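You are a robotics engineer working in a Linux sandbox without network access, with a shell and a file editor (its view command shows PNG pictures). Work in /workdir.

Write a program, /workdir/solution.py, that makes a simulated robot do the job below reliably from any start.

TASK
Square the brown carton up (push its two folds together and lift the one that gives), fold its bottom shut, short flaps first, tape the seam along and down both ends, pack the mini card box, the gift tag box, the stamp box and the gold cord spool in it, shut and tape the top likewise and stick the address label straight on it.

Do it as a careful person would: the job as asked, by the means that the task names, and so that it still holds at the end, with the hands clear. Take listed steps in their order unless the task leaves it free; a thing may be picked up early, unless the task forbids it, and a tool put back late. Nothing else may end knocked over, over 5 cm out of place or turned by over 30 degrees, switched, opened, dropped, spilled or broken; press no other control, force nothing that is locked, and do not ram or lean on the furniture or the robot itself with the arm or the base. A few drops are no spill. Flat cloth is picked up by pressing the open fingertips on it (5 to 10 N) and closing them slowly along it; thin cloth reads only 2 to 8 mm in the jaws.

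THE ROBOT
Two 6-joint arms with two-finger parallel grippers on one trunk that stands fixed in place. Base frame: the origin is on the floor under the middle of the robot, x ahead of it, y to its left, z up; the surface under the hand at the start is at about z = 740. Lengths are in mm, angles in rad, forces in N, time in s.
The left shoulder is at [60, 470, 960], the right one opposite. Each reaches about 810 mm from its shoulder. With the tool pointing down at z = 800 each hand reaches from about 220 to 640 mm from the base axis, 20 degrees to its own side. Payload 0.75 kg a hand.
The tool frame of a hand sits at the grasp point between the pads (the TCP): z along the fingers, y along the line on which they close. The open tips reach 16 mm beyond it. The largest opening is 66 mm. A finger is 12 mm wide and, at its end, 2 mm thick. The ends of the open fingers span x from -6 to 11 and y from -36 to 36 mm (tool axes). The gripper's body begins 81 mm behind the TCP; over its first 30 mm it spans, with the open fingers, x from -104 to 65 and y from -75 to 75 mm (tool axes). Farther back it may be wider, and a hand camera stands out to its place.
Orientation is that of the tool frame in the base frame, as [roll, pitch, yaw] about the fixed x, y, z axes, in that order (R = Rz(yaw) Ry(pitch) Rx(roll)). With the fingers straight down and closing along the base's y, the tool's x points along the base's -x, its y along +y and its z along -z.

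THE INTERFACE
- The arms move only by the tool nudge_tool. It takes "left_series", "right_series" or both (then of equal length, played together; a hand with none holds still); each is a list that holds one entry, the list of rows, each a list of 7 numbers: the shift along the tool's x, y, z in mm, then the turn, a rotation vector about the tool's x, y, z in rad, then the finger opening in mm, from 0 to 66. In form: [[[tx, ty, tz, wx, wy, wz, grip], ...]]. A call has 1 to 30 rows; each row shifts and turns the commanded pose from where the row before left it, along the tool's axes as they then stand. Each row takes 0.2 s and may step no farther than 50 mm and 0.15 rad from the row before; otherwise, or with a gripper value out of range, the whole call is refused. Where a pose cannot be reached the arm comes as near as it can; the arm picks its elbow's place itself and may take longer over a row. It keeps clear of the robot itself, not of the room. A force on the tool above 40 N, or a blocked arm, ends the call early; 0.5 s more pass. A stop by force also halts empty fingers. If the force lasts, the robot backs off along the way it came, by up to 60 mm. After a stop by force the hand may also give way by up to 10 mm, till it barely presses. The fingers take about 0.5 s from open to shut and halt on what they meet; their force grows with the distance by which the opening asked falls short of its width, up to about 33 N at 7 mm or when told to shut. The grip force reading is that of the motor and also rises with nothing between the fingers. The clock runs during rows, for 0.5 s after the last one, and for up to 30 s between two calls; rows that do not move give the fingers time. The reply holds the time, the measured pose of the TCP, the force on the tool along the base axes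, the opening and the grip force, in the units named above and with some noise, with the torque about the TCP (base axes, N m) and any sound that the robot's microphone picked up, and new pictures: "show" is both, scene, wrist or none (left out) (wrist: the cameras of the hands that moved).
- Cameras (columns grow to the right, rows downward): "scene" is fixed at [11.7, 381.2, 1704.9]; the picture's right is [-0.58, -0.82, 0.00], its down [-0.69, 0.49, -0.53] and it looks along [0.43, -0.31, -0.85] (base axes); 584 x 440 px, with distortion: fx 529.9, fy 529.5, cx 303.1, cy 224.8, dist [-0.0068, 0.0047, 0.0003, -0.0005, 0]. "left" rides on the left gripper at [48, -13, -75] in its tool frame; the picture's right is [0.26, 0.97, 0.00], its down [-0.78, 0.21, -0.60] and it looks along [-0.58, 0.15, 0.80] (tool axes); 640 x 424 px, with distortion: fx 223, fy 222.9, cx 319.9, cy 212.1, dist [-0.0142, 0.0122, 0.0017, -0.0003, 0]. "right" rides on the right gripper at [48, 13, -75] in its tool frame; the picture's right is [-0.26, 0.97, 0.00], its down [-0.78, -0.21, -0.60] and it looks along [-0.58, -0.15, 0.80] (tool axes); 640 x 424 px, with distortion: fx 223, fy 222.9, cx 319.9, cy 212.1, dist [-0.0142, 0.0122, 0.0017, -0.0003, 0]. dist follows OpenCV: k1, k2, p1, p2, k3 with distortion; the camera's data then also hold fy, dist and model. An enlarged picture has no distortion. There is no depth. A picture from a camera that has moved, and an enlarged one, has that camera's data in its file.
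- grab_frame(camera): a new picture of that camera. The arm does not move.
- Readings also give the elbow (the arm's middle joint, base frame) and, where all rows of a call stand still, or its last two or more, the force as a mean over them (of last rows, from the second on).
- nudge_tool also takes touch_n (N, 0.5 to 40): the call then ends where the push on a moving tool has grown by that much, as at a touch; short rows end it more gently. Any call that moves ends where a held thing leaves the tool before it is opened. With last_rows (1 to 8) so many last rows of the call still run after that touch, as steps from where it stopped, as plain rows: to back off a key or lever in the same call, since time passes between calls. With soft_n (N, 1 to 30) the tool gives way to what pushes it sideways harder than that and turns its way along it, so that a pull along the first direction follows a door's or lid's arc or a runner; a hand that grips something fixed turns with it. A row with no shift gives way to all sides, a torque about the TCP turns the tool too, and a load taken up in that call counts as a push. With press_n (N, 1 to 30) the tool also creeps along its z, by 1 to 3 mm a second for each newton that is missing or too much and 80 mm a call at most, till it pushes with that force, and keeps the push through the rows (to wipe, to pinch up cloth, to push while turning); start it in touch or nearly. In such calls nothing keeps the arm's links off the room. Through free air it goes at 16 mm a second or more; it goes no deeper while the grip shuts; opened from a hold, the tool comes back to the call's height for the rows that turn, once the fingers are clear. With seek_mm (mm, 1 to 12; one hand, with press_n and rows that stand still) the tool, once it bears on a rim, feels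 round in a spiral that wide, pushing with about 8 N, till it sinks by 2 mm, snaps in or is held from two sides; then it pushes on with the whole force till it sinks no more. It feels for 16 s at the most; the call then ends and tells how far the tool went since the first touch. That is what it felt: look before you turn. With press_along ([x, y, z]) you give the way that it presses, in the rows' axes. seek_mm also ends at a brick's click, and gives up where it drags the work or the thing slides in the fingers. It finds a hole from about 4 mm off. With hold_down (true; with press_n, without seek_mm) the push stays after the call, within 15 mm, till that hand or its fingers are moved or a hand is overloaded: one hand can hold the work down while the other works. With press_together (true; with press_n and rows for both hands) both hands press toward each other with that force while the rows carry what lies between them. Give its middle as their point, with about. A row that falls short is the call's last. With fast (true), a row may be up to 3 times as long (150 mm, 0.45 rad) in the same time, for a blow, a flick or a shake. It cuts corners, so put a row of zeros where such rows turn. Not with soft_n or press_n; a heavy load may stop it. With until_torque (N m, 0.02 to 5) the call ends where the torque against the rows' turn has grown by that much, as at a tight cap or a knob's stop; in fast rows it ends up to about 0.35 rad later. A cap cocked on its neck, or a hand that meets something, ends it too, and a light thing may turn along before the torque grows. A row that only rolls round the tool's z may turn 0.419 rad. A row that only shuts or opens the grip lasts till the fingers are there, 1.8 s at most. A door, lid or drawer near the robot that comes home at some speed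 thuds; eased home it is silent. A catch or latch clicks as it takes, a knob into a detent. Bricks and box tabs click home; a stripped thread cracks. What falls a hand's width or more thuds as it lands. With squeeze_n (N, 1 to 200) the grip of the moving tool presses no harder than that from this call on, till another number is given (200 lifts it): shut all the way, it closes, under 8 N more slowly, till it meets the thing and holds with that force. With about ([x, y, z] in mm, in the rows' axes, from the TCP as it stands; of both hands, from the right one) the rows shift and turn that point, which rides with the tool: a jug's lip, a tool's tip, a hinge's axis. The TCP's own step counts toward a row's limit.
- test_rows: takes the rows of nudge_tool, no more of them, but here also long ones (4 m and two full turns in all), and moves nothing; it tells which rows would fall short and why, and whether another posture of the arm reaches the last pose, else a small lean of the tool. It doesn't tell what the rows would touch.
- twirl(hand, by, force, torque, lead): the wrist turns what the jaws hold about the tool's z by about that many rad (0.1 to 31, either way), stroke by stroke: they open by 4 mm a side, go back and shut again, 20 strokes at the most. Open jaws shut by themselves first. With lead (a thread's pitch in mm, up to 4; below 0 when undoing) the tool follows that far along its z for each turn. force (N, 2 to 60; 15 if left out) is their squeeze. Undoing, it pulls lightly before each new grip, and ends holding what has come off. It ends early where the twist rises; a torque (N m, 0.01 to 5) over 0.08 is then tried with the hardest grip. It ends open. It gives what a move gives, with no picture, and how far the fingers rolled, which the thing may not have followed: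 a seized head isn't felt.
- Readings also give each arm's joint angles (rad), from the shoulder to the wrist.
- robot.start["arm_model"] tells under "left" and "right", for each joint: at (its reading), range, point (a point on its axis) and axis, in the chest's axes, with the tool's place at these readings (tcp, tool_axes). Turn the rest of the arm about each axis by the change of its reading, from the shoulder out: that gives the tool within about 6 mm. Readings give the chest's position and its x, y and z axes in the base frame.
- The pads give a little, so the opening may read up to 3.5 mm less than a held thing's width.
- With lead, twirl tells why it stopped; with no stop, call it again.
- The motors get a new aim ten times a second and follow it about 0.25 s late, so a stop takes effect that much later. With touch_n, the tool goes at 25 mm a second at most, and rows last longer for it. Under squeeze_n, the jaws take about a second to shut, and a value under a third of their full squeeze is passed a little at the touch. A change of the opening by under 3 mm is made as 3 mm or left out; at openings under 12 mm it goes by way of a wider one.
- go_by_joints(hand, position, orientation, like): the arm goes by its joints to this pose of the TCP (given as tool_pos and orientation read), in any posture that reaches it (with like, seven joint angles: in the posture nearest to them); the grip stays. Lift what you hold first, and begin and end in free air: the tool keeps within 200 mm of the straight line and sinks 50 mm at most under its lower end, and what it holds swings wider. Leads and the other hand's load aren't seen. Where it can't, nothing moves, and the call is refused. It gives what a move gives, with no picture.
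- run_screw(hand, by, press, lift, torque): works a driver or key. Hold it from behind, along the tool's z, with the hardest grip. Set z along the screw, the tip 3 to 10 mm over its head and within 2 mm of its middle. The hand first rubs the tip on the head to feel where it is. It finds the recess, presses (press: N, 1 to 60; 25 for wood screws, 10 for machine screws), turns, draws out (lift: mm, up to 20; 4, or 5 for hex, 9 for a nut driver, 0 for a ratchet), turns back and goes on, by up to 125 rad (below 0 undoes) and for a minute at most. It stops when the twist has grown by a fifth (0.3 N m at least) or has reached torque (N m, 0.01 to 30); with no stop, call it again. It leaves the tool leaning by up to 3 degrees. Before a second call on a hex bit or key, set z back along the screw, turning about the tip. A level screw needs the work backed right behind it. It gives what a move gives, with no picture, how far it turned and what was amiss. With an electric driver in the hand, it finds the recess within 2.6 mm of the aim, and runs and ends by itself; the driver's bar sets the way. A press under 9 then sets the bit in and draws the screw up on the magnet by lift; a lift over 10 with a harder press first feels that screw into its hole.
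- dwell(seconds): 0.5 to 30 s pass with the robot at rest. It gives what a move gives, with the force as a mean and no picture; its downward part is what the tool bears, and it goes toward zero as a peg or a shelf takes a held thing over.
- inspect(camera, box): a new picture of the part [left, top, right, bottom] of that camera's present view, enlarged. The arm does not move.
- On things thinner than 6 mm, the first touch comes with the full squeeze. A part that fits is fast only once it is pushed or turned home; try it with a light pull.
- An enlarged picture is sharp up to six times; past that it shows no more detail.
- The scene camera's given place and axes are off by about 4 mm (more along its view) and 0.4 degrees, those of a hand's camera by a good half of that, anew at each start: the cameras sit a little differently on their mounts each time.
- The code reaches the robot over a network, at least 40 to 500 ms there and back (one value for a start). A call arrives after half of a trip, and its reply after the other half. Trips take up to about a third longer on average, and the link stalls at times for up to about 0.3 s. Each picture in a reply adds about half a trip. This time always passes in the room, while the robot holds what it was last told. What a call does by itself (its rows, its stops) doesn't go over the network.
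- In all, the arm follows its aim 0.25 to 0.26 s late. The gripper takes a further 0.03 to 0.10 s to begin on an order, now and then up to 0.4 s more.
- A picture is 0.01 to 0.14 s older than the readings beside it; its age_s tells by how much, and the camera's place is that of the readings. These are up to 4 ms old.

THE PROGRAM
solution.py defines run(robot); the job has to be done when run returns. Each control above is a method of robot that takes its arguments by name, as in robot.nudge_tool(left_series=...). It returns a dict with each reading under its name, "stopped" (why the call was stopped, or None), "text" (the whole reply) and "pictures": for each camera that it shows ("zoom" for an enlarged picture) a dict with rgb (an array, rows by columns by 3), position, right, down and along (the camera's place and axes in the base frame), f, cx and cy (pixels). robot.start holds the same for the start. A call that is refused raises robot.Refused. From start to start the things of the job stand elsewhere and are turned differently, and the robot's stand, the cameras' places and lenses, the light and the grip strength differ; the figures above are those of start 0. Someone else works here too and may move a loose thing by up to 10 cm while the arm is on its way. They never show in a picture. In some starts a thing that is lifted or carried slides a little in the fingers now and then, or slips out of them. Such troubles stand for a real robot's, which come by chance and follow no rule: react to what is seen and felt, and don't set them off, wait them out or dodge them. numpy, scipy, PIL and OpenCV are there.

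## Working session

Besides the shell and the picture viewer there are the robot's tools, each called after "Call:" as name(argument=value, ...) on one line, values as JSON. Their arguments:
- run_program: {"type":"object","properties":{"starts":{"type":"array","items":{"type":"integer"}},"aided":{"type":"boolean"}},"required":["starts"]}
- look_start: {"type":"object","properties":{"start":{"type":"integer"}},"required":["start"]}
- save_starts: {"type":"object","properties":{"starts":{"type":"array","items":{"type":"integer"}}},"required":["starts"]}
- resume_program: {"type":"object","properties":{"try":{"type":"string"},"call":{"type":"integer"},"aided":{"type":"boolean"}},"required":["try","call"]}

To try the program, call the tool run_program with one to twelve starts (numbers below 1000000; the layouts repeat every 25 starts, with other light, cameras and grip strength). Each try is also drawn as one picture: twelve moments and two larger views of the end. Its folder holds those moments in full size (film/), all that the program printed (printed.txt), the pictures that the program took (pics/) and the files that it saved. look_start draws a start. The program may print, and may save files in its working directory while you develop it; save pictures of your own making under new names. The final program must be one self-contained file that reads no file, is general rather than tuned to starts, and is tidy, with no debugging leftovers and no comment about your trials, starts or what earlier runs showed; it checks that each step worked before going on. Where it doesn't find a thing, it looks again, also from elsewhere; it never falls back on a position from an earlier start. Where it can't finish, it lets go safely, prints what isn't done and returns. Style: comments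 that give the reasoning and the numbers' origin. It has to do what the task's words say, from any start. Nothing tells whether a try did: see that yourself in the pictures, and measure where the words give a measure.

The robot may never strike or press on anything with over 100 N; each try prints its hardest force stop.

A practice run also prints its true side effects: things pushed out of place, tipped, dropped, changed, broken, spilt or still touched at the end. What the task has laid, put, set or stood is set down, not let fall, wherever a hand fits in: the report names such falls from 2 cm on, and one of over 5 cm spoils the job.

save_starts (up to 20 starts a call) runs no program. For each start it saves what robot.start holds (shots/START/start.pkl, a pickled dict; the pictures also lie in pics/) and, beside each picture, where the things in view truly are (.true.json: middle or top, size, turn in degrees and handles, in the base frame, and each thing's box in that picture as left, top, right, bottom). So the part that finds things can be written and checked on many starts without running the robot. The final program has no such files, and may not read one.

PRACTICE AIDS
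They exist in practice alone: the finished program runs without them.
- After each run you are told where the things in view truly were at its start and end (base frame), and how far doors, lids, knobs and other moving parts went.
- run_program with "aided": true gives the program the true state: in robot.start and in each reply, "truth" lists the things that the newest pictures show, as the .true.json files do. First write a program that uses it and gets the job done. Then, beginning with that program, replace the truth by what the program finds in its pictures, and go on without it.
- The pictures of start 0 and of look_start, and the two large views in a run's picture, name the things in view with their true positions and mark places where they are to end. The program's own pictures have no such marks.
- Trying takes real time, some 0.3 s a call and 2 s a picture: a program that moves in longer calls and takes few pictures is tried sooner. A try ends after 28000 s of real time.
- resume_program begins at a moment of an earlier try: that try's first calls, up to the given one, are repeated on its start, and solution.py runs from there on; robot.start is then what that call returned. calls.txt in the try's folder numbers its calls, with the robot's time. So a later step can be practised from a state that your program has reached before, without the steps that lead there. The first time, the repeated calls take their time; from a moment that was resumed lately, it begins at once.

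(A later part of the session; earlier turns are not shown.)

```bash
cd /workdir && cat src/f_things.py; sed -n '1,35p;78,292p' src/g_see.py
```

```text
# ---------------------------------------------------------------------------
# The things. Their sizes were measured in enlarged pictures.
# ---------------------------------------------------------------------------
BOARD = 3.5
LONG, SHORT, FLAP = 220.0, 160.0, 80.0
FLAT = 2 * DEG                  # skew of the carton as it comes
WALL_HALF = (47.0, 50.5)        # half height of the short and of the long walls: the long flaps shut over the short ones


class Carton:
    """Four walls round the z axis of the frame T: 0 and 2 are the short ones, at +x and -x, 1 and 3 the long ones.

    skew is the angle between neighbouring walls (90 degrees when square). folds[end, wall] is how far a flap is
    folded in, and taped[end] whether tape lies on that end. End 0 is at +z, and is always the end being worked on.
    """

    def __init__(self, T, skew, folds, taped=(False, False)):
        self.T, self.skew, self.folds, self.taped = T, skew, np.array(folds, float), taped

    def but(self, T=None, skew=None, folds=None, taped=None):
        """A copy with these changes; folds (new angles by wall) and taped are those of end 0."""
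        other = Carton(self.T if T is None else T, self.skew if skew is None else skew, self.folds,
                       self.taped if taped is None else (taped, self.taped[1]))
        for wall, angle in (folds or {}).items():
            other.folds[0, wall] = angle
        return other

    def upended(self):
        """The same carton with its ends' numbers swapped, by half a turn of the frame about x."""
        return Carton(self.T @ pose(R=rx(np.pi)), np.pi - self.skew, self.folds[::-1][:, [0, 3, 2, 1]], self.taped[::-1])

    def sheared(self, skew, held):
        """The carton at another skew, with this wall where it was."""
        other = self.but(skew=skew)
        return other.but(T=self.wall(held) @ inv(other.wall(held)) @ other.T)

    def wall(self, i):
        """Frame in the middle of a wall's board: x points outward, y along the wall."""
        R = rz((self.skew - np.pi / 2, np.pi / 2)[i % 2] + np.pi * (i // 2))
        middle = (LONG / 2 * X, SHORT / 2 * level(self.skew))[i % 2] * (1, -1)[i // 2]
        return self.T @ pose(middle + R[:, 0] * BOARD / 2, R)

    def flap(self, i, angle=None, end=0):
        """Frame in the middle of a flap's fold: x points out of its outer face, z to its free edge."""
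        angle = self.folds[end, i] if angle is None else angle
        return self.wall(i) @ pose(R=rx(np.pi * end)) @ pose(WALL_HALF[i % 2] * Z, ry(-angle))

    def walls(self):
        return [(self.wall(i), np.array([BOARD / 2, (SHORT, LONG)[i % 2] / 2, WALL_HALF[i % 2]])) for i in range(4)]

    def plate(self, i, angle=None, end=0, length=FLAP):
        half = (SHORT, LONG)[i % 2] / 2 - BOARD
        return box(self.flap(i, angle, end), [-BOARD / 2, -half, 0], [BOARD / 2, half, length])

    def boxes(self, stubs=()):
        """Walls and flaps; of the flaps of end 0 that are named in stubs, which a hand works on, only the inner half."""
        return self.walls() + [self.plate(i, None, end, FLAP / (1 + (end == 0 and i in stubs))) for i in range(4) for end in (0, 1)]

    def solids(self):
        """All that shows edges. The tape is 48 mm wide and reaches halfway down the walls."""
        x, z = LONG / 2 + BOARD + 0.3, WALL_HALF[1] + BOARD + 0.3
        return self.boxes() + [box(self.T, [-x, -24, 0], [x, 24, sign * z]) for taped, sign in zip(self.taped, (1, -1)) if taped]

    def thing(self):
        """The carton as a rigid Thing, in a level frame at its middle."""
        solids = placed(pose(-self.T[:3, 3]), self.solids())
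        return Thing(solids, {"brown": np.array([T[:3, 3] for T, _ in solids[:4]])}, solids, self.T[2, 3] - TABLE, ASKEW)

    def carried(self, F):
        """The carton when that level frame has gone to F."""
        return self.but(T=F @ pose(R=self.T[:3, :3]))

    def outline(self):
        return box_corners(self.boxes())

    def middle(self):
        """Middle of gravity."""
        plates = self.boxes()
        return np.average([T[:3, 3] for T, _ in plates], 0, [half.prod() for _, half in plates])

    def floor(self):
        """Frame on the table under the wall that the carton lies on: x along it, y toward the top flaps."""
        return pose([*self.wall(3)[:2, 3], TABLE], rz(heading(self.T[:3, 0])))

    def on_table(self, clear=0.0):
        return self.but(T=shifted(self.T, (TABLE + clear - self.outline()[:, 2].min()) * Z))

    def mishaps(self):
        """What the carton may have become when a step went wrong: sheared, or toppled over one of its sides."""
        sheared = [self.but(skew=skew * DEG) for skew in (2, 14, 28, 44, 60, 76, 92, 108, 124) if not any(self.taped)]
        toppled = [self.but(T=self.T @ pose(R=rot(axis * sign * np.pi / 2))) for axis in np.eye(3) for sign in (1, -1) if abs(self.T[2, :3] @ axis) < 0.5]
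        return [carton.on_table() for carton in sheared + toppled]


def lying_carton(floor, skew, folds=np.zeros((2, 4))):
    """The carton on a long wall, bottom flaps toward the robot."""
    return Carton(floor @ pose(SHORT / 2 * np.array([np.cos(skew), 0, np.sin(skew)]) + BOARD * Z, rx(np.pi / 2)), skew, folds)


# The tape gun's frame: origin in the middle of its roller, x from the handle to the roller, z along the roller,
# upward as it lies on its side.
ROLLER = 11.8
GUN_HEIGHT = 30.0
GUN_ROLL = np.array([-104.5, 58.5, 0])


def gun_balls():
    """As hand_balls, in the gun's frame; the roller itself is left out, since it is meant to touch."""
    rim = [(*(GUN_ROLL + 40 * level(a))[:2], z, 15, 6) for a in np.arange(8) * np.pi / 4 for z in (-15, 14)]
    return np.array(rim + [(x, 31, 0, 19, 8) for x in (-200, -230, -260, -285)] + [(-38, 12, z, 16, 2) for z in (-14, 10)], float)


GUN_TIP = np.array([-182.0, 31, -16])


def gun_grip(tilt):
    """The hand takes the handle just behind the roll, where the weight twists the grip least, leaning forward (degrees)."""
    return tip_pose(GUN_TIP + [0.7 * tilt, 0, 0], axes(ry(-tilt * DEG) @ -Z, y=-Y))


GUN_MIDDLE = np.array([-120.0, 50, 0])
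GUN_HELD = np.array([-182.0, 31, -5])
GUN_HAND_ROOM = box(HERE, [-205, 0, -30], [-160, 78, 250])      # what the hand needs over the handle of the lying gun


def gun_pose(roller, elevation, way):
    """The gun upright, with its handle pointing along `way` and raised by the elevation (degrees)."""
    return pose(roller, axes(np.cross(Z, way), x=-np.cos(elevation * DEG) * way - np.sin(elevation * DEG) * Z))


# Size of each of the goods, and its place in the carton: toward the left arm, across and above the floor. They
# are piled up at one end, so that the short flap at the other end has room to be creased.
GOODS = {"mini card box": ((120, 56, 34), (34, 38, 0)), "gift tag box": ((104, 54, 28), (36, -38, 0)),
         "stamp box": ((70, 48, 30), (35, 38, 34)), "gold cord spool": ((46, 46, 34), (35, -38, 28))}
ON_GOODS = 108      # degrees at which the other short flap comes to lie on the pile


def good_balls(size):
    """As hand_balls, in the frame on the middle of a good's foot."""
    r = size[2] / 2
    return np.array([(x * (size[0] / 2 - r + 3), y * (size[1] / 2 - r + 3), r, r, 4) for x in (-1, 0, 1) for y in (-1, 1)])


LABEL = (114.0, 76.0)       # its frame, and the feeder's, lies on the middle of the edge that sticks out, with x along the label
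PINCH = np.array([13.0, 0, 0])      # where it is held; some 22 mm of it stick out
DROOP = 21 * DEG                    # by how much its far end bends down when it is held level


def hanging_label(F, droop):
    """The edges of the label that is pinched in the frame F, bent like a beam under its own weight, and the frame of its free end."""
    edges, length, half = [], (LABEL[0] - PINCH[0]) / 4, LABEL[1] / 2
    for bend in np.diff(1 - (1 - np.array([0, 1, 3, 5, 7]) / 8) ** 3):
        F = F @ pose(R=ry(bend * droop)) @ pose(length * X)
        edges += [box(F, [-length, y, 0], [0, y, 0.2]) for y in (-half, half)]
    return edges + [box(F, [0, -half, 0], [0, half, 0.2])], F


# A thing in its own frame: the solids whose edges show, points on it by their colour, the boxes to keep clear of,
# the frame's height above the table, and the turns (degrees) that are tried in a search for it.
Thing = namedtuple("Thing", "solids patches bulk height turns")
ASKEW, ANY_WAY = range(-42, 43, 7), range(0, 180, 10)


def grid(xs, ys, z):
    return np.array([(x, y, z) for x in xs for y in ys], float)


def ring(middle, radius):
    return np.array([middle + radius * level(a) for a in np.arange(10) * np.pi / 5])


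def good(name, colour):
    x, y, z = GOODS[name][0]
    body = [box(HERE, [-x / 2, -y / 2, 0], [x / 2, y / 2, z])]
    return Thing(body, {colour: grid(np.linspace(8 - x / 2, x / 2 - 8, 6), np.linspace(8 - y / 2, y / 2 - 8, 4), z)}, body, 4, ANY_WAY)


SHEET, FEEDER = box(HERE, [0, -LABEL[1] / 2, 0], [LABEL[0], LABEL[1] / 2, 0.3]), box(HERE, [24, -60, -75], [142, 60, 0])
TRAY = box(HERE, [-95, -135, 0], [95, 135, 7])
PAPER = {"white": grid(np.linspace(6, LABEL[0] - 6, 6), (-33, -11, 11, 33), 0)}
THINGS = {
    "mini card box": good("mini card box", "blue"), "gift tag box": good("gift tag box", "green"), "stamp box": good("stamp box", "red"),
    "gold cord spool": good("gold cord spool", "brown")._replace(
        solids=[cylinder(HERE, *sizes) for sizes in ((23, 32, 34), (23, 0, 2), (20, 2, 32), (3.5, 30, 34.2))], turns=[0]),
    "tray": Thing([TRAY], {"grey": np.r_[grid((-84, 84), range(-120, 121, 30), 5), grid(range(-60, 61, 30), (-126, 126), 5)]}, [TRAY], 0, ANY_WAY),
    "tape gun": Thing([cylinder(pose(GUN_ROLL), *sizes) for sizes in ((53.5, -24, 24), (36.5, 20, 25), (14, 20, 28))]
                      + [cylinder(HERE, ROLLER, -25, 25), box(HERE, [-299, 20.5, -15], [-164, 41.5, 13])],
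                      {"red": np.r_[ring(GUN_ROLL + 25 * Z, 25), grid(range(-290, -170, 12), [31], 10)], "amber": ring(GUN_ROLL + 24 * Z, 46)},
                      [box(pose(GUN_ROLL, rz(a * DEG)), [-54, -22, -30], [54, 22, 28]) for a in (0, 45, 90, 135)]
                      + [box(HERE, [-60, -14, -30], [13, 40, 26]), box(HERE, [-302, 19, -19], [-140, 43, 17])], GUN_HEIGHT, ASKEW),
    "label": Thing([SHEET], PAPER, [], 2 * (WALL_HALF[1] + BOARD), ANY_WAY),
    "label feeder": Thing([SHEET, FEEDER], PAPER | {"dark": np.r_[grid(range(45, 136, 18), (-50, 50), 0), grid([130], (-25, 0, 25), 0)]}, [FEEDER], 75, ASKEW)}

# ---------------------------------------------------------------------------
# Seeing. The carton has nearly the table's colour, so things are measured by their edges: a model of boxes
# and cylinders is moved till its visible edges lie on edges in the pictures.
# ---------------------------------------------------------------------------
# Shares of a model's edges that lie on edges of the picture: a true match has about 0.75, chance gives 0.2.
SURE, FOUND, GONE = 0.62, 0.48, 0.33
TURNS = 12      # directions into which edges are sorted
# Bounds on log(red / green) and on log(blue / green). The cameras' colour casts shift these by less than 0.1.
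COLOURS = {"blue": (-9, -0.1, 0.2, 9), "green": (-9, -0.35, -9, -0.15), "red": (0.6, 9, -0.4, 9), "amber": (0.26, 0.7, -9, -0.52),
           "brown": (0.08, 0.36, -0.6, -0.17), "grey": (-0.22, 0.14, -0.16, 0.2), "white": (-0.2, 0.2, -0.17, 0.2), "dark": (-0.25, 0.16, -0.16, 0.25)}


def stroke(angle, reach):
    """Filter that averages along a line."""
    v, u = np.mgrid[-reach:reach + 1, -reach:reach + 1]
    weight = np.maximum(0, 1 - np.abs(v * np.cos(angle) - u * np.sin(angle))) * (np.hypot(u, v) <= reach + 0.3)
    return (weight / weight.sum()).astype(np.float32)


def find_edges(rgb):
    """For each direction across an edge, the pixels on such edges. Wood grain and shadows are soft and are left out."""
    tone = cv2.GaussianBlur(np.sqrt(rgb.astype(np.float32) + 60), (0, 0), 0.7)
    tone -= cv2.GaussianBlur(tone, (0, 0), 2.2)
    du, dv = (cv2.Sobel(tone, -1, *order, scale=1 / 8) for order in ((1, 0), (0, 1)))
    angles = np.arange(TURNS) * np.pi / TURNS
    slopes = []
    for a in angles:
        slope = cv2.filter2D(cv2.addWeighted(du, np.cos(a), dv, np.sin(a), 0), -1, stroke(a + np.pi / 2, 5))
        slopes.append(cv2.sqrt(cv2.transform(slope * slope, np.ones((1, 3)))))
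    steepest = np.max(slopes, 0)
    floor = np.maximum(np.maximum(0.7 * steepest, 0.45 * cv2.dilate(steepest, np.ones((7, 7)))), 2.2 * np.median(steepest[::4, ::4]))
    return [(slope >= cv2.dilate(slope, (stroke(a, 2) > 0.08).astype(np.uint8))) & (slope > floor) for a, slope in zip(angles, slopes)]




def solid_edges(half, eye, step):
    """Points on the edges of a box, or on the rims and the outline of a cylinder, and their directions."""
    def spaced(reach):
        count = int(2 * reach / step + 0.5)
        return (np.arange(count) + 0.5) * 2 * reach / max(count, 1) - reach

    if len(half) == 3:
        rows = [(np.roll([s, a * half[k - 2], b * half[k - 1]], k), np.eye(3)[k]) for k in range(3) for a in (-1, 1) for b in (-1, 1) for s in spaced(half[k])]
    else:
        radius, height = half
        grazing = np.arccos(min(1.0, radius / np.hypot(*eye[:2])))
        rows = [(radius * level(a) + z * Z, level(a + np.pi / 2)) for a in spaced(np.pi * radius) / radius for z in (-height, height)]
        rows += [(radius * level(heading(eye) + a) + z * Z, Z) for a in (-grazing, grazing) for z in spaced(height)]
    return np.reshape(rows, (-1, 2, 3)).transpose(1, 0, 2)


def unhidden(P, eye, solids):
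    """Whether the eye sees the points past the solids, which count as 0.4 mm smaller so as not to hide their own edges."""
    free = np.ones(len(P), bool)
    for T, half in solids:
        p, half = at(inv(T), P), np.maximum(half - 0.4, 0.02)
        d = at(inv(T), eye) - p + 1e-6
        flat = slice(0 if len(half) == 3 else -1, None)
        middle, reach = -p[:, flat] / d[:, flat], half[flat] / np.abs(d[:, flat])
        enter, leave = (middle - reach).max(1), (middle + reach).min(1)
        if len(half) == 2:
            square = (d[:, :2] ** 2).sum(1)
            middle = -(p[:, :2] * d[:, :2]).sum(1) / square
            reach = np.sqrt(np.maximum(middle ** 2 - ((p[:, :2] ** 2).sum(1) - half[0] ** 2) / square, 0))
            enter, leave = np.maximum(enter, middle - reach), np.minimum(leave, middle + reach)
        free &= np.maximum(enter, 0) >= np.minimum(leave, 1)
    return free


class Outline:
    """The edges of some solids that one sight shows past the solids in `screens`."""

    def __init__(self, sight, solids, screens, step):
        eye = sight.view.eye
        pieces = [solid_edges(half, at(inv(T), eye), step) for T, half in solids]
        self.sight, self.owner = sight, np.repeat(np.arange(len(solids)), [piece.shape[1] for piece in pieces])
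        self.local, along = np.concatenate(pieces, 1)
        P = self.points(solids)
        along = np.einsum("nij,nj->ni", np.array([T[:3, :3] for T, _ in solids])[self.owner], along)
        seen = unhidden(P, eye, screens) & ((P - eye) @ sight.view.T[:3, 2] > 20)
        # Where one board goes on from another, no edge shows.
        seen &= sum((np.abs(at(inv(T), P)) < half + 0.5).all(1) for T, half in screens if half[0] == BOARD / 2) < 2
        self.owner, self.local, self.P = self.owner[seen], self.local[seen], P[seen]
        self.normal, self.turn = sight.normals(self.P, along[seen])

    def points(self, solids):
        frames = np.array([T for T, _ in solids])[self.owner]
        return np.einsum("nij,nj->ni", frames[:, :3, :3], self.local) + frames[:, :3, 3]

    def across(self):
        """The directions in which the points have to move by 1 mm to cross their edges by 1 mm in the picture."""
        view = self.sight.view
        slant = ((view.project(self.P) - view.centre) * self.normal).sum(1) / view.f
        return np.c_[self.normal, -slant] @ view.T[:3, :3].T

    def hits(self, P=None, within=1.5):
        """For each point, whether it is in view, and how well (0 to 1) it lies on an edge."""
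        P = self.P if P is None else P
        shown = self.sight.shows(P)
        return shown, shown * np.exp(-0.5 * (self.sight.misses(P, self.normal, self.turn)[1] / within) ** 2)

    def score(self, P=None, within=1.5):
        """Points on edges, less what chance would give."""
        shown, hit = self.hits(P, within)
        return (hit - (0.17 + 0.04 * within) * shown).sum(-1)


def fit(sights, shape, spread, others, step=6.0, tries=400):
    """The numbers x, each about as large as its spread, for which the solids shape(x) best match the sights.

    Random tries are scored, and the best of them are drawn onto the nearest edges with ever less tolerance. With several
    sights, each may also be shifted by some 2 mm, which is what the calibration leaves.
    Returns x, the score, and the share of the visible edges that were found, which tends to 0.4 where few are in view.
    """
    count, dice = len(spread), np.random.default_rng(0)
    spread = np.r_[spread, np.full(3 * len(sights), 2.0 if len(sights) > 1 else 0.01)]
    x = np.zeros(len(spread))       # in units of the spread
    for tolerances in ((10, 7, 5, 3.5, 2.5, 2), (4, 2.5, 1.8, 1.5, 1.5)):
        solids = shape((x * spread)[:count])
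        nudged = [shape((x * spread)[:count] + 0.01 * change) for change in np.diag(spread[:count])]
        outlines, slopes = [Outline(sight, solids, solids + others, step) for sight in sights], []
        for k, outline in enumerate(outlines):
            slope = np.zeros((len(x),) + outline.P.shape)
            slope[:count] = [(outline.points(some) - outline.P) / 0.01 for some in nudged]
            slope[count + 3 * k:count + 3 * k + 3] = spread[-1] * np.eye(3)[:, None]
            slopes.append(slope)
        base = np.r_[x[:count], 0 * x[count:]]

        def placed(xs):
            return [(outline, outline.P + np.tensordot(xs - base, slope, 1)) for outline, slope in zip(outlines, slopes)]

        def best(xs, number, within):
            return xs[np.argsort(0.5 * (xs ** 2).sum(1) - sum(outline.score(P, within) for outline, P in placed(xs)))[:number]]

        xs = x[None]
        if tries:
            xs = np.vstack([x, best(np.pad(dice.normal(size=(tries, count)), ((0, 0), (0, len(x) - count))), 15, 5.0)])
        J = np.vstack([np.einsum("kni,ni->nk", slope, outline.across()) for outline, slope in zip(outlines, slopes)])
        for tolerance in tolerances:
            across, apart, shown = np.concatenate([(*o.sight.misses(P, o.normal, o.turn), o.sight.shows(P)) for o, P in placed(xs)], -1)
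            weighted = J.T * (shown / (1 + (apart / tolerance) ** 2) ** 2 / tolerance ** 2)[:, None]
            xs = xs + np.linalg.solve(weighted @ J + np.eye(len(x)), weighted @ across[..., None] - xs[..., None])[..., 0]
        x, tries = best(xs, 1, 1.5)[0], 0
    shown, hit = np.concatenate([outline.hits(P) for outline, P in placed(x)], 1)
    return (x * spread)[:count], sum(outline.score(P) for outline, P in placed(x)), (hit.sum() + 4) / (shown.sum() + 10)


def moved(T, x):
    """The frame shifted by x[:3] and turned by x[3:6] (degrees), along and about the base's axes."""
    return pose(T[:3, 3] + x[:3], rot(np.asarray(x[3:6]) * DEG) @ T[:3, :3])


def search(sights, thing, T, reach, step):
    """The two likeliest frames of a thing, of those that are T shifted along the table within the reach, and turned."""
    shifts = np.mgrid[-reach:reach + 1:5.0, -reach:reach + 1:5.0, :1].reshape(3, -1, 1).transpose(1, 2, 0)
    found = []
    for turn in thing.turns:
        F = moved(T, [0, 0, 0, 0, 0, turn])
        like = np.max([[sight.coloured(sight.tones(at(F, P) + shifts), colour).mean(-1) for colour, P in thing.patches.items()] for sight in sights], 0).mean(0)
        near = like > 0.7 * like.max() - 1e-6
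        outlines = [Outline(sight, placed(F, thing.solids), placed(F, thing.solids), step) for sight in sights]
        like = 0.5 * like[near] + 2 * sum(o.score(o.P + shifts[near], 4.0) for o in outlines) / (sum(len(o.P) for o in outlines) + 1)
        found.append((like.max(), shifted(F, shifts[near][like.argmax(), 0])))
    return [F for _, F in sorted(found, key=lambda pair: -pair[0])[:2]]


def colour_share(sights, T, patches, others):
    """The share of each patch that some sight shows in its colour, of what is in view; the mean of these, or a half if none is in view."""
    shares = []
    for colour, points in patches.items():
        P = at(T, points)
        shown = np.array([sight.shows(P) & unhidden(P, sight.view.eye, others) for sight in sights])
        right = shown & [sight.coloured(sight.tones(P), colour) for sight in sights]
        shares += [right.any(0).sum() / shown.any(0).sum()] if shown.any(0).mean() > 0.25 else []
    return np.mean(shares or 0.5)


def match(sights, thing, T, others, reach, step=6.0):
    """The best frame for a thing that lies level, at T or within the reach of it, and the shares of its edges and of its
    colours that are seen there."""
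    fits = []
    for F in [T] + search(sights, thing, T, reach, step * step / 3.5):
        x, score, share = fit(sights, lambda x: placed(moved(F, x), thing.solids), [5, 5, 2, 0.3, 0.3, 4], others, step)
        colours = colour_share(sights, moved(F, x), thing.patches, others)
        fits.append((max(score, 0) * (0.2 + colours) * (1.15 if F is T else 1), moved(F, x), share, colours))
    return max(fits, key=lambda found: found[0])[1:]


def find(*where):
    """As match, but gives just the frame, or None if the thing is not there."""
    F, share, colours = match(*where)
    return F if share > max(FOUND, 1.1 - colours) else None


def fit_carton(sights, guess, others):
    """The carton near the guess, its score and the share of its edges that were found."""
    def refined(carton, tries):
        def varied(x):
            return carton.but(T=moved(carton.T, x), skew=carton.skew + x[6] * DEG, folds=dict(enumerate(carton.folds[0] + x[7:] * DEG)))

        spread = [8, 8, 1, 0.2, 0.2, 3] + [0.3] * 5 if carton.skew < 4 * DEG else [8, 8, 3, 1, 1, 3, 4] + [0.3 if carton.taped[0] else 6] * 4
        x, score, share = fit(sights, lambda x: varied(x).solids(), spread, others, 12.0, tries)
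        return varied(x), score, share

    carton, score, share = refined(refined(guess, 400)[0], 200)
    if share < GONE or carton.skew < 45 * DEG or carton.taped[0]:
        return carton, score, share
    # A flap may stand far from where it was expected, so each is tried at all its angles.
    angles = np.arange(-60, 140, 2.5) * DEG
    for wall in (1, 3, 0, 2):
        if wall == 0 and carton.folds[0, [1, 3]].min() > 35 * DEG:
            break       # the long flaps hide the short ones
        screens = others + [carton.plate(i, end=end) for i in range(4) for end in (0, 1) if (i, end) != (wall, 0)] + carton.walls()
        votes = np.zeros(len(angles))
        for sight in sights:
            outline = Outline(sight, [carton.plate(wall, a) for a in angles], screens, 24.0)
            shown, hit = outline.hits(within=2.5)
            votes += np.bincount(outline.owner, hit - 0.3 * shown, len(angles))
        if votes.max() > 4 + votes[np.abs(angles - carton.folds[0, wall]) < 4 * DEG].max(initial=0):
            other = refined(carton.but(folds={wall: angles[votes.argmax()]}), 0)
            if other[1] > score + 12:
                carton, score, share = other
    return carton, score, share


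def carton_tracks(sights, carton):
    """Tracks for the calibration: the middles of the carton's boards, as each single sight shows them."""
    def shape(x):
        return carton.but(T=moved(carton.T, x)).boxes()

    tracks = []
    for k, sight in enumerate(sights):
        x, _, share = fit([sight], shape, [8, 8, 5, 1, 1, 2], [])
        P = np.array([T[:3, 3] for T, _ in shape(x)])
        tracks += [(n, k, *sight.view.project(P[n]), 0.7, carton.boxes()[n][0][2, 3]) for n in np.flatnonzero(sight.shows(P)) if share > FOUND]
    return np.reshape(tracks, (-1, 6))


def search_carton(sights, guesses, others, reach):
    """As fit_carton, for a carton that is shaped like one of the guesses but may stand well off its place. The open tube
    looks alike from both ends, so a later guess has to be clearly better than an earlier one."""
    best = None, 0, 0
    for guess in guesses:
        for F in search(sights, guess.thing(), pose(guess.T[:3, 3]), reach, 40.0):
            best = max(best, fit_carton(sights, guess.carried(F), others), key=lambda found: found[1] * (1.1 if found is best else 1))
    return best
```

```bash
cd /workdir && sed -n '1,52p;125,500p' src/h_job.py
```

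```text
# ---------------------------------------------------------------------------
# The job.
# ---------------------------------------------------------------------------
TRIES = 5                       # of each step
HOLD_DOWN = 20.0                # N on the carton, so that the push on one flap (5 to 6 N, 195 mm up) neither slides nor tips it
SPRING_BACK = 0.585             # a flap that is let go keeps this share of the angle at which it was held
CREASED = SPRING_BACK * 90      # degrees to which a flap springs back from shut
CARRY = 15.0                    # mm by which the empty carton is lifted when it is moved; dragged, the open tube would shear
EMPTY = 12.0                    # the jaws hold neither the gun's handle (21 mm) nor any of the goods if they are nearer than this
GUN_MASS, GUN_ON_NOSE = 0.45, 0.25      # kg that the hand bears, in the air and while the gun's nose rests on the table
TAPING_PLACE = (420, -10), -35  # the carton's middle and bearing (degrees) at which the right arm can take the gun all round it
ROCK = 20 * DEG                 # rolled this far, one corner of a fingertip (12 mm wide) levers the other out of the board
PUSH_REACH = 62.0               # mm from a flap's fold to the fingertips that push it
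# Opening the carton: skew, distance of the fingertip from the fold that stays down, and elevation of the fingers
# (degrees, mm, degrees). The walls spring back by a third, so they are pushed on to 138 degrees.
SWEEP = np.array([[0, 148, 55], [10, 147, 53], [20, 146, 50], [35, 143, 44], [50, 140, 38], [65, 138, 33], [80, 138, 30],
                  [92, 136, 30], [104, 134, 30], [116, 132, 30], [127, 130, 30], [138, 128, 30]], float)


def flap_torque(wall, degrees):
    """N mm that a flap's fold takes when it is slowly bent by this much from its rest."""
    return (42.0, 58.0)[wall % 2] * np.sign(degrees) * min(abs(degrees), 100) ** 0.5


def pinning(C, R, y=-128.5, z=BOARD + 1.5):
    """The shut fingertips on the near edge of the flat carton, whose floor frame is C."""
    return tip_pose(at(C, [22, y, z]), R)


def lifting(C, choice, pressed=False):
    """Tool poses that take the lower finger of the open hand under the right fold, and on through the sweep."""
    place, steep, bearing, side = choice
    poses = []
    for skew, r, elevation in SWEEP:
        elevation = (elevation + steep * max(0, 1 - skew / 50)) * DEG
        z = C[:3, :3] @ (np.cos(elevation) * level(np.pi - bearing * DEG) - np.sin(elevation) * Z)
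        r = r if pressed else max(r, 166 - skew / 8)
        point = [LONG / 2, place, 0 if pressed else 3] + ry(-skew * DEG) @ [r, 0, -BOARD * np.sin(skew * DEG)]
        poses.append(tip_pose(at(C, point), axes(z, y=side * Z)) @ pose([0, side * OPEN / 2, 0]))
    return poses


def pinching(frame, pitch, slant, side):
    """Tool pose for the label in this frame: the pads dip toward its free end, and the fingers come in at a slant (degrees)."""
    return frame @ turn_about(PINCH, pitch * DEG * Y) @ tip_pose(PINCH, axes(level(slant * DEG), y=side * Z))


def label_place(S, slant):
    """The label's frame on the right long flap, along the seam; it points the way that has the hand come from the right."""
    return S @ pose([0, -LABEL[1] / 2, 0], rz(np.pi * (slant < 0))) @ pose(-LABEL[0] / 2 * X)

        self.ran(self.rig.move(**how))

    def approach(self, **poses):
        """Travel to just behind these poses, make sure that the carton is still there, then go in along the fingers."""
        self.travel(rest=1, **{h: T @ pose(-55 * Z) for h, T in poses.items()})
        self.confirm()
        self.move(speed=100, rest=1, **poses)

    def withdraw(self, **distances):
        """Draw the hands back along their fingers."""
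        arms = [self.rig.arms[h] for h in distances]
        self.move(speed=80, **{arm.name: shifted(arm.aim, within_reach(arm, arm.aim, -distances[arm.name] * arm.aim[:3, 2])) for arm in arms})

    def spots(self, wanted, cartons):
        """Costs and places near the wanted one, best first: cartons(place), the states on the way there, are to keep
        clear of the other things."""
        others = self.scene(without=("table", "stand", "carton"), more=placed(self.places["tape gun"], [GUN_HAND_ROOM]))
        places = [(wanted[0] + x, wanted[1] + y) for x in (-20, 0, 20) for y in range(-60, 81, 10)]
        return sorted((np.linalg.norm(np.subtract(place, wanted) / [25, 40])
                       + max(0.0, 22 - min(others.distance(c.outline()).min() for c in cartons(place))) / 3, place) for place in places)

    # -- Looking ------------------------------------------------------------

    def vantage(self, hand, target, bearing, elevation=46, distance=410):
        """Tool pose whose camera sees the target from about this bearing and elevation (degrees), beside the fingers."""
        arm = self.rig.arms[hand]

        def viewing(choice):
            b, e, roll = np.array(choice) * DEG
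            return [gaze(arm, target + distance * (np.cos(e) * level(b) + np.sin(e) * Z), target, -17 * DEG, roll)]

        options = [((b / 25) ** 2 + (e / 12) ** 2 + (roll / 50) ** 2, (bearing + b, elevation + e, roll))
                   for b in range(-40, 41, 10) for e in (-10, 0, 10) for roll in range(-60, 61, 20)]
        return viewing(self.pick(hand, options, viewing, self.scene(), "look", OPEN))[0]

    def look_from(self, **poses):
        """Travel to these poses and open the fingers, which then hide less."""
        self.travel(**poses)
        self.rig.fingers(rows=3, **dict.fromkeys(poses, OPEN))

    def sights(self, cameras, points, around=0.0):
        """Pictures that show these points and the table around them."""
        points = np.vstack([points + around * level(a) for a in np.arange(4) * np.pi / 2])
        return [Sight(self.rig.look(name, points), self.rig.arms.values()) for name in cameras]

    def screens(self, *without):
        """What may hide a thing from a camera."""
        boxes = [b for name in self.places if name not in without + ("tray",) for b in self.things.get(name, [])]
        return boxes + (self.carton.boxes() if self.carton and "carton" not in without else [])

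    def corners(self, *names):
        return box_corners([b for name in names for b in placed(self.places[name], THINGS[name].bulk)])

    def locate(self, hand, names, reaches=(30, 150, 320, 320)):
        """Look for things where they were last seen; then ever farther around, and from other sides."""
        names = list(names)
        for reach, bearing in zip(reaches, (165, 165, 115, 215)):
            points = self.corners(*names)
            self.look_from(**{hand: self.vantage(hand, points.mean(0), bearing * self.rig.arms[hand].chain.side, 62, min(300 + reach, 480))})
            sights = self.sights((hand, "scene"), points, reach - 20)
            for name in list(names):
                T, thing = self.places[name], THINGS[name]
                T = find(sights, thing, pose([*T[:2, 3], TABLE + thing.height], rz(heading(T[:3, 0]))), self.screens(*names), reach)
                if T is not None:
                    self.places[name], self.things[name] = T, placed(T, thing.bulk)
                    names.remove(name)
            if not names:
                return
        raise Trouble("the cameras do not find the " + " or the ".join(names))

    def unmoved(self, name, sights):
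        """The exact frame of a thing that a hand is about to touch. Someone may have moved it since the last look."""
        thing, T = (self.carton.thing(), pose(self.carton.T[:3, 3])) if name == "carton" else (THINGS[name], self.places[name])
        for reach, turns in ((0, [0]), (110, [-12, 0, 12])):
            F, share, _ = match(sights, thing._replace(turns=turns), T, self.screens(name), reach, 12.0 if name == "carton" else 6.0)
            if share > SURE:
                break
        NOTE("unmoved", name, share, np.round(F[:3, 3] - T[:3, 3]), gap(F, T)[1] / DEG)
        if share < GONE or gap(F, T) @ np.array([1, 80]) > 15:
            raise Trouble("the %s has moved" % name)
        return F

    def confirm(self):
        self.unmoved("carton", self.sights(CAMERAS, self.carton.outline()))

    def seek_carton(self, reach=140):
        """Search for the carton in what the cameras show now. Tells whether it was found."""
        sights = self.sights(CAMERAS, self.carton.outline(), reach)
        likely = list(dict.fromkeys([self.carton, self.last_seen or self.carton]))
        for guesses in (likely, likely + [mishap for carton in likely for mishap in carton.mishaps()]):
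            carton, _, share = search_carton(sights, guesses, self.screens("carton"), reach)
            NOTE("seek", share)
            if share > FOUND + 0.08 * (guesses is likely):
                self.carton = self.last_seen = carton
                return True
        return False

    def see_carton(self, right=(-112,)):
        """The free hands go up and out to their sides and look at the carton from there; right is that hand's vantage.
        Returns what they see."""
        hands = [h for h in HANDS if not (self.held and self.held.arm.name == h)]
        for round_ in (0, 0, 35, -25):
            target = self.carton.middle() + 35 * self.carton.T[:3, 2]
            places = {"left": (112 + round_,), "right": (right[0] - round_, *right[1:])}
            self.look_from(**{h: self.vantage(h, target, *places[h]) for h in hands})
            sights = self.sights(CAMERAS, self.carton.outline())
            carton, _, share = fit_carton(sights, self.carton, self.screens("carton"))
            NOTE("fit", _, share)
            if share > FOUND:
                self.carton = self.last_seen = carton
                return sights
            self.seek_carton()
        raise Trouble("the cameras do not find the carton")

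    def survey(self):
        """Calibrate, and find everything: the flat carton in the middle, and the supplies on each arm's side of it."""
        rig, self.places = self.rig, {}
        leaflet, views, tracks = calibrate(rig)
        self.things["leaflet"] = [leaflet]
        self.carton = lying_carton(pose([450, 50, TABLE], rz(-np.pi / 2)), FLAT)
        for bearing, elevation, distance, reach in ((125, 55, 500, 200), (155, 45, 380, 20), (90, 50, 400, 20)):
            self.look_from(**{h: self.vantage(h, self.carton.middle(), bearing * arm.chain.side, elevation, distance) for h, arm in rig.arms.items()})
            sights = self.sights(CAMERAS, self.carton.outline(), reach)
            carton, _, share = search_carton(sights, [self.carton], [], reach)
            if share < FOUND:
                raise Trouble("the cameras do not find the carton")
            self.carton = lying_carton(carton.floor(), FLAT)
            tracks = np.vstack([tracks, carton_tracks(sights, self.carton) + [len(tracks), len(views), 0, 0, 0, 0]])
            views += [sight.view for sight in sights]
        adjust(rig, views, tracks)
        for hand, names in (("left", ["tray"]), ("right", ["tape gun", "label feeder"])):
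            self.places.update(dict.fromkeys(names, pose([470, 340 * rig.arms[hand].chain.side, TABLE])))
            self.locate(hand, names, [300] * 4)
        self.places.update(dict.fromkeys(GOODS, self.places["tray"]))
        self.locate("left", GOODS, (140, 220, 320, 320))
        # What stands behind the feeder and the gun is no part of the job; the hands just stay high there.
        corner = [self.corners("label feeder")[:, 0].max() + 15, self.corners("tape gun")[:, 1].min() - 15, TABLE]
        self.things["rest"] = [box(pose(corner), [0, 0, 0], [400, -400, 110])]
        self.see_carton()


class Folding(Workplace):
    """Opening, turning and folding the carton."""

    # -- Squaring -----------------------------------------------------------

    def plan_square(self, C):
        """Cost, rotation of the left hand and choice for the right one, for opening the carton at this place."""
        rig = self.rig
        scenes = [self.scene(lying_carton(C, max(FLAT, skew * DEG))) for skew in SWEEP[:, 0]]

        def holding(R):
            return [pinning(C, R, -141, 0)] + [pinning(C, R @ rz({80: ROCK, 92: -ROCK}.get(skew, 0))) for skew in SWEEP[1:, 0]]

        cost, R = choose(rig.left, stances(C[:3, :3] @ [0, 1, -1], 30, closing=Z, step=5), holding, scenes, 0.0)
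        if R is None:
            return np.inf, None, None
        # Lifted farther from the held edge than this, the carton would tip over that edge.
        options = [((place + 105) / 25 + (steep / 20) ** 2 + (bearing / 40) ** 2, (place, steep, bearing, side))
                   for place in (-105, -92, -80) for steep in (0, 7, 14, 20) for bearing in range(-30, 51, 10) for side in (1, -1)]
        holder = arm_balls(rig.left, rig.left.solve(pinning(C, R)), 0.0)
        more, choice = choose(rig.right, options, lambda c: lifting(C, c), [scene.beside(holder) for scene in scenes], OPEN)
        return cost + more, R, choice

    def make_room(self):
        """Slide the flat carton to where the left hand can come at its near edge and the right one under its fold."""
        rig, C = self.rig, self.carton.floor()
        outline, hand = at(inv(C), self.carton.outline()), hand_balls(OPEN, -1)
        fingers = at(lifting(HERE, (-105, 7, 0, 1))[0], hand[:, :3])
        tray, gun = (Obstacles(self.things[name]) for name in ("tray", "tape gun"))
        opened = Obstacles(lying_carton(HERE, SWEEP[-1, 0] * DEG).boxes())
        goods = box_corners([b for name in GOODS for b in self.things[name]])

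        def rate(F):
            # Opened beyond square, the left wall leans out over the goods; beside the gun a finger has to fit in.
            room = np.array([[thing.distance(at(blend(C, F, s), outline)).min() for thing in (tray, gun)] for s in (0, 0.3, 0.6, 1)])
            spare = np.r_[room[-1], opened.distance(at(inv(F), goods)).min(), (gun.distance(at(F, fingers)) - hand[:, 3]).min()]
            x, y, bearing = F[0, 3], F[1, 3], heading(F[:3, 0]) / DEG
            off = np.r_[(x - 485) / 35, (bearing + 86) / 25, max(0, y + x / 2 - bearing - 490) / 25, np.maximum([20, 25, 15, 20] - spare, 0) / 9]
            return off @ off + np.maximum(np.minimum(room[0], 12) - room, 0).sum() + (F is not C) * (0.7 + gap(F, C) @ np.array([0.003, 0.5]))

        places = [C] + [pose([x, C[1, 3] + y, TABLE], rz(a * DEG)) for x in range(440, 516, 15) for y in range(-64, 65, 8) for a in range(-102, -73, 4)]
        best, goal = np.inf, C
        for rough, F in sorted(((rate(F), F) for F in places), key=lambda pair: pair[0])[:40]:
            cost = rough + self.plan_square(F)[0] if rough + 0.8 < best else np.inf
            if cost < best:
                best, goal = cost, F
        NOTE("room", np.round(C[:2, 3]), heading(C[:3, 0]) / DEG, rate(C), "->", np.round(goal[:2, 3]), heading(goal[:3, 0]) / DEG, rate(goal), best)
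        if goal is C:
            return
        frames = [blend(C, goal, s) for s in np.linspace(0, 1, 4)]
        cartons = [lying_carton(F, self.carton.skew) for F in frames]
        scenes = [self.scene(c) for c in cartons]

        def touching(hand, R, up=0.0):
            return [tip_pose(at(F, [-50 if hand == "left" else 170, -65, 3 * BOARD + up]), R) for F in frames]

        _, choices = choose_both(rig.arms, {h: (gripping(Z), lambda R, h=h: touching(h, R, 3)) for h in HANDS}, scenes, 0.0)
        if choices is None:
            raise Trouble("the hands have no room to slide the carton")
        NOTE("slide", _, *choices.items())
        rig.left.grip = rig.right.grip = 0
        self.approach(**{h: touching(h, R, 10)[0] for h, R in choices.items()})
        paths = {h: [rig.arms[h].pressing(T, -8 * Z + 2.5 * k * unit(poses[-1][:3, 3] - poses[0][:3, 3] + 1e-3)) for T, k in zip(poses, (0, 1, 1, 1))]
                 for h, R in choices.items() for poses in [touching(h, R)]}
        self.move(speed=40, rest=1, **{h: p[0] for h, p in paths.items()})
        self.move(speed=60, rest=1, **{h: p[1:] for h, p in paths.items()})
        self.carton = cartons[-1]
        self.move(speed=80, **{h: touching(h, R, 50)[-1] for h, R in choices.items()})
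        self.see_carton()

    def square_up(self):
        """Push the right fold toward the left one and up. The left hand holds the lower layer, which else lifts along."""
        if self.carton.skew < 8 * DEG:
            self.make_room()
        rig, C = self.rig, self.carton.floor()
        way = C[:3, :3]
        cost, R, choice = self.plan_square(C)
        if choice is None:
            raise Trouble("the hands have no room to open the carton")
        NOTE("square", cost, R, choice)
        arc = lifting(C, choice, pressed=True)

        def outside(out, heights):
            return {"left": pinning(C, R, -123 - out, heights[0]), "right": shifted(arc[0], way @ [1.2 * out, 0, heights[1]])}

        def reached(out, heights, speed):
            self.move(speed=speed, rest=2, **outside(out, heights))
            return heights + np.array([arm.now[2, 3] - arm.aim[2, 3] for arm in rig.arms.values()])

        rig.left.grip, rig.right.grip = 0, OPEN
        self.travel(rest=1, **outside(24, (55, 75)))
        self.confirm()
        # The lowest flap juts out 4 mm from under the others, and the fold stands 5 mm off the table. A pad that
        # touches the table sticks, so the tips feel where it is, and then skim in: one over that ledge, one under the fold.
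        reached(19, (12, 10), 80)
        floor = reached(19, (-6, -3), 25)
        skim = floor + (4.5, 2.5)
        reached(19, skim, 20)
        aimed = 2 * skim - reached(14, skim, 20)
        NOTE("floor", floor, aimed - skim)
        self.move(left=outside(0, aimed)["left"], speed=20, rest=1)
        self.move(left=rig.left.pressing(outside(0, floor + BOARD)["left"], -12 * Z), speed=20, rest=1)
        NOTE("down", at(inv(C), at(rig.left.now, TIP * Z)) - floor[0] * Z)
        self.move(right=outside(0, aimed)["right"], speed=25, rest=1)
        NOTE("under", at(inv(C), at(rig.right.now, [0, -choice[3] * OPEN / 2, TIP])) - floor[1] * Z, rig.right.force)
        self.move(right=arc[1:], speed=45, rest=18)     # slowly: the folds are the stiffer the faster they are bent
        self.move(right=arc[-2:4:-1] + [arc[5] @ pose(-30 * Z)], speed=100)
        self.carton = lying_carton(C, 90 * DEG)
        self.unpin(C)
        self.see_carton()

    def unpin(self, C):
        """Take the left hand off the lowest flap. A fingertip may have dug into the board and would carry the carton off,
        so the hand rocks from corner to corner first, and then a look tells whether the flap has stayed on the table."""
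        left, lying = self.rig.left, self.carton
        here = left.now
        away = [shifted(here, C[:3, :3] @ d) for d in ([0, -2, 12], [0, -22, 18], [0, -40, 60])]
        hung = lying.but(T=C @ pose(-47 * Y) @ turn_about(130 * Y, -13 * DEG * X) @ inv(C) @ lying.T)       # its edge at away[-1]
        for _ in range(3):
            self.move(left=[left.pressing(here @ pose(R=rz(k * ROCK)), -3 * Z) for k in (0, 1, -1)], speed=40, spin=0.4)
            self.move(left=[away[0] @ pose(R=rz(-ROCK))] + away[1:], speed=60, rest=1)
            sights = self.sights(CAMERAS, lying.outline())
            (_, down, _), (_, up, share) = (fit_carton(sights, guess, self.screens("carton")) for guess in (lying, hung))
            NOTE("unpin", down, up, share)
            if share < FOUND or up <= 1.2 * down:
                return
        raise Trouble("the carton clings to the left hand")

    # -- Turning the carton -------------------------------------------------

    def facing(self, pair, *cartons):
        """Which of the two walls of a pair each hand works on: the one that looks toward its shoulder."""
        toward = sum(c.wall(pair)[:3, 0] @ Y for c in cartons or [self.carton])
        return {"left": pair + 2 * (toward < 0), "right": pair + 2 * (toward >= 0)}

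    def roll(self):
        """Lay the carton that stands with its shut end up on its far side, so that the open end looks toward the robot.

        Only the pads have friction, so each open hand straddles an edge and presses one pad's end on a wall, near the
        corner that is to rise. That makes a free pivot: the lifted carton tips by its own weight, till it hangs beyond
        the angle at which its lowest edge passes under the pivot. That edge is set down, and the carton rolled over it.
        """
        rig, carton = self.rig, self.carton
        up, rising = -Z, -np.sign(carton.T[0, 1]) * Y
        corners = at(inv(carton.T), box_corners(carton.boxes()))
        edge = corners[np.argmin(corners @ (up + rising))]
        pivot = rising * (SHORT / 2 - 17) + up * 26
        hang = 64 * DEG
        axis, spin = np.cross(rising, up), wrap(2 * heading(carton.T[:3, 0]) - np.pi) / -2

        def lying(place):
            return [carton.but(T=pose([*place, 0], rz(spin) @ carton.T[:3, :3] @ rot(axis * np.pi / 2))).on_table()]

        last, = lying(self.spots((505, -10), lying)[0][1])
        landing = [last.but(T=last.T @ turn_about(edge, axis * (a - np.pi / 2))) for a in np.linspace(hang - 6 * DEG, np.pi / 2, 4)]
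        hanging = at(landing[0].T, pivot) - 0.3 * (at(last.T, pivot) - at(landing[0].T, pivot))
        cartons = [carton]
        for s in np.linspace(0, 1, 7)[1:]:
            R = rz(s * s * spin) @ carton.T[:3, :3] @ rot(axis * s * hang)
            way = (1 - s * s) * at(carton.T, pivot) + s * s * hanging
            cartons.append(carton.but(T=pose(way - R @ pivot, R)).on_table(14 * (s > 0.6)))
        cartons += landing
        walls, scenes = self.facing(0, *cartons), [self.scene(c) for c in cartons]
        turns = [np.arctan2(c.T[2, :3] @ rising, c.T[2, :3] @ up) for c in cartons]

        def holding(hand, choice, off=0.0):
            round_, tilt, slant, side = choice
            poses = []
            for c, turn in zip(cartons, turns):
                n = c.wall(walls[hand])[:3, 0]
                point = at(c.T, pivot)
                point = point + n * (n @ (c.wall(walls[hand])[:3, 3] - point) + BOARD / 2 + off)
                free = c.T[:3, :3] @ rot(-axis * (round_ * DEG + turn - np.clip(1.2 * (turn - 22 * DEG), 0, 50 * DEG))) @ up
                across = np.sin(tilt * DEG) * free - np.cos(tilt * DEG) * n
                z = rot(across * slant * DEG) @ (-np.cos(tilt * DEG) * free - np.sin(tilt * DEG) * n)
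                poses.append(tip_pose(point + across * OPEN / 2, axes(z, y=side * across)))
            return poses

        options = [(((a - 25) / 60) ** 2 + (slant / 25) ** 2 + abs(tilt - 42) / 20, (a, tilt, slant, side))
                   for a in range(-15, 66, 10) for tilt in (42, 50) for slant in (-30, -15, 0, 15, 30) for side in (1, -1)]
        choices = {h: self.pick(h, options, lambda c: holding(h, c, 3), scenes, "take hold of the carton", OPEN) for h in HANDS}
        rig.left.grip = rig.right.grip = OPEN
        self.approach(**{h: holding(h, c, 8)[0] for h, c in choices.items()})
        rig.settle(*HANDS, tries=1)
        paths = {h: [rig.arms[h].pressing(T, -7 * c.wall(walls[h])[:3, 0], [0, -choice[-1] * OPEN / 2, TIP])
                     for T, c in zip(holding(h, choice), cartons)] for h, choice in choices.items()}
        self.move(speed=30, rest=1, **{h: p[0] for h, p in paths.items()})
        self.move(speed=80, rest=1, **{h: p[1:] for h, p in paths.items()})
        self.carton = last
        away = {h: holding(h, c, 10)[-1] for h, c in choices.items()}
        self.move(speed=60, **{h: [T, T @ pose(-40 * Z)] for h, T in away.items()})
        self.see_carton()

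    def steer(self, spots, states, walls):
        """Take the carton by the flap of one of these walls through states(place), with the hand and to the place that suit best."""
        rig, best, hand = self.rig, np.inf, None
        for rough, place in spots:
            for h, wall in product(HANDS, walls if rough + 1.5 < best else ()):
                way = states(place)
                cost, found = self.plan({h: self.pinch(wall, (0, 20, -20, 40, -40, 60, -60), way)}, way, [wall])
                if found and rough + cost < best:
                    best, hand, paths, cartons = rough + cost, h, found, way
        if hand is None:
            raise Trouble("the hands have no room to take the carton by a flap")
        poses = paths[hand]
        rig.arms[hand].grip = 36
        self.approach(**{hand: poses[0]})
        rig.settle(hand, tries=1)
        rig.fingers(squeeze=18, rows=6, **{hand: 0})
        self.move(speed=90, rest=1, **{hand: poses[1:]})
        self.carton = cartons[-1]
        rig.fingers(**{hand: 36})
        self.withdraw(**{hand: 55})
        self.see_carton()

    def stand_up(self):
        """Raise the lying carton by its upper flap, so that this end comes on top. Its lowest edge would wedge on the
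        table as it passes under the hand, so it is lifted clear by then."""
        carton = self.carton
        axis, spin = unit(np.cross(carton.T[:3, 2], Z)), wrap(2 * heading(carton.T[:3, 0]) - np.pi) / -2

        def raising(place):
            cartons = [carton.but(T=pose(carton.T[:3, 3] + s * np.r_[place - carton.T[:2, 3], 0], rz(s * spin) @ rot(axis * s * np.pi / 2) @ carton.T[:3, :3]))
                       .on_table(np.interp(s, [0.2, 0.45], [0, CARRY])) for s in np.linspace(0, 1, 10)]
            return cartons + [cartons[-1].on_table(2)]

        self.steer(self.spots((420, carton.T[1, 3]), lambda place: raising(place)[3::3]), raising, [1 if carton.T[2, 1] > 0 else 3])

    def swing(self, wanted, bearing, slack=1.0):
        """Turn and shift the standing carton by one of its long flaps, till its length lies along the bearing (degrees).
        With goods in it, it is too heavy for the flap and stays on the table."""
        T = self.carton.T
        spin, lift = wrap(2 * (bearing * DEG - heading(T[:3, 0]))) / 2, CARRY if len(self.goods) == len(GOODS) else 3

        def swinging(place):
```

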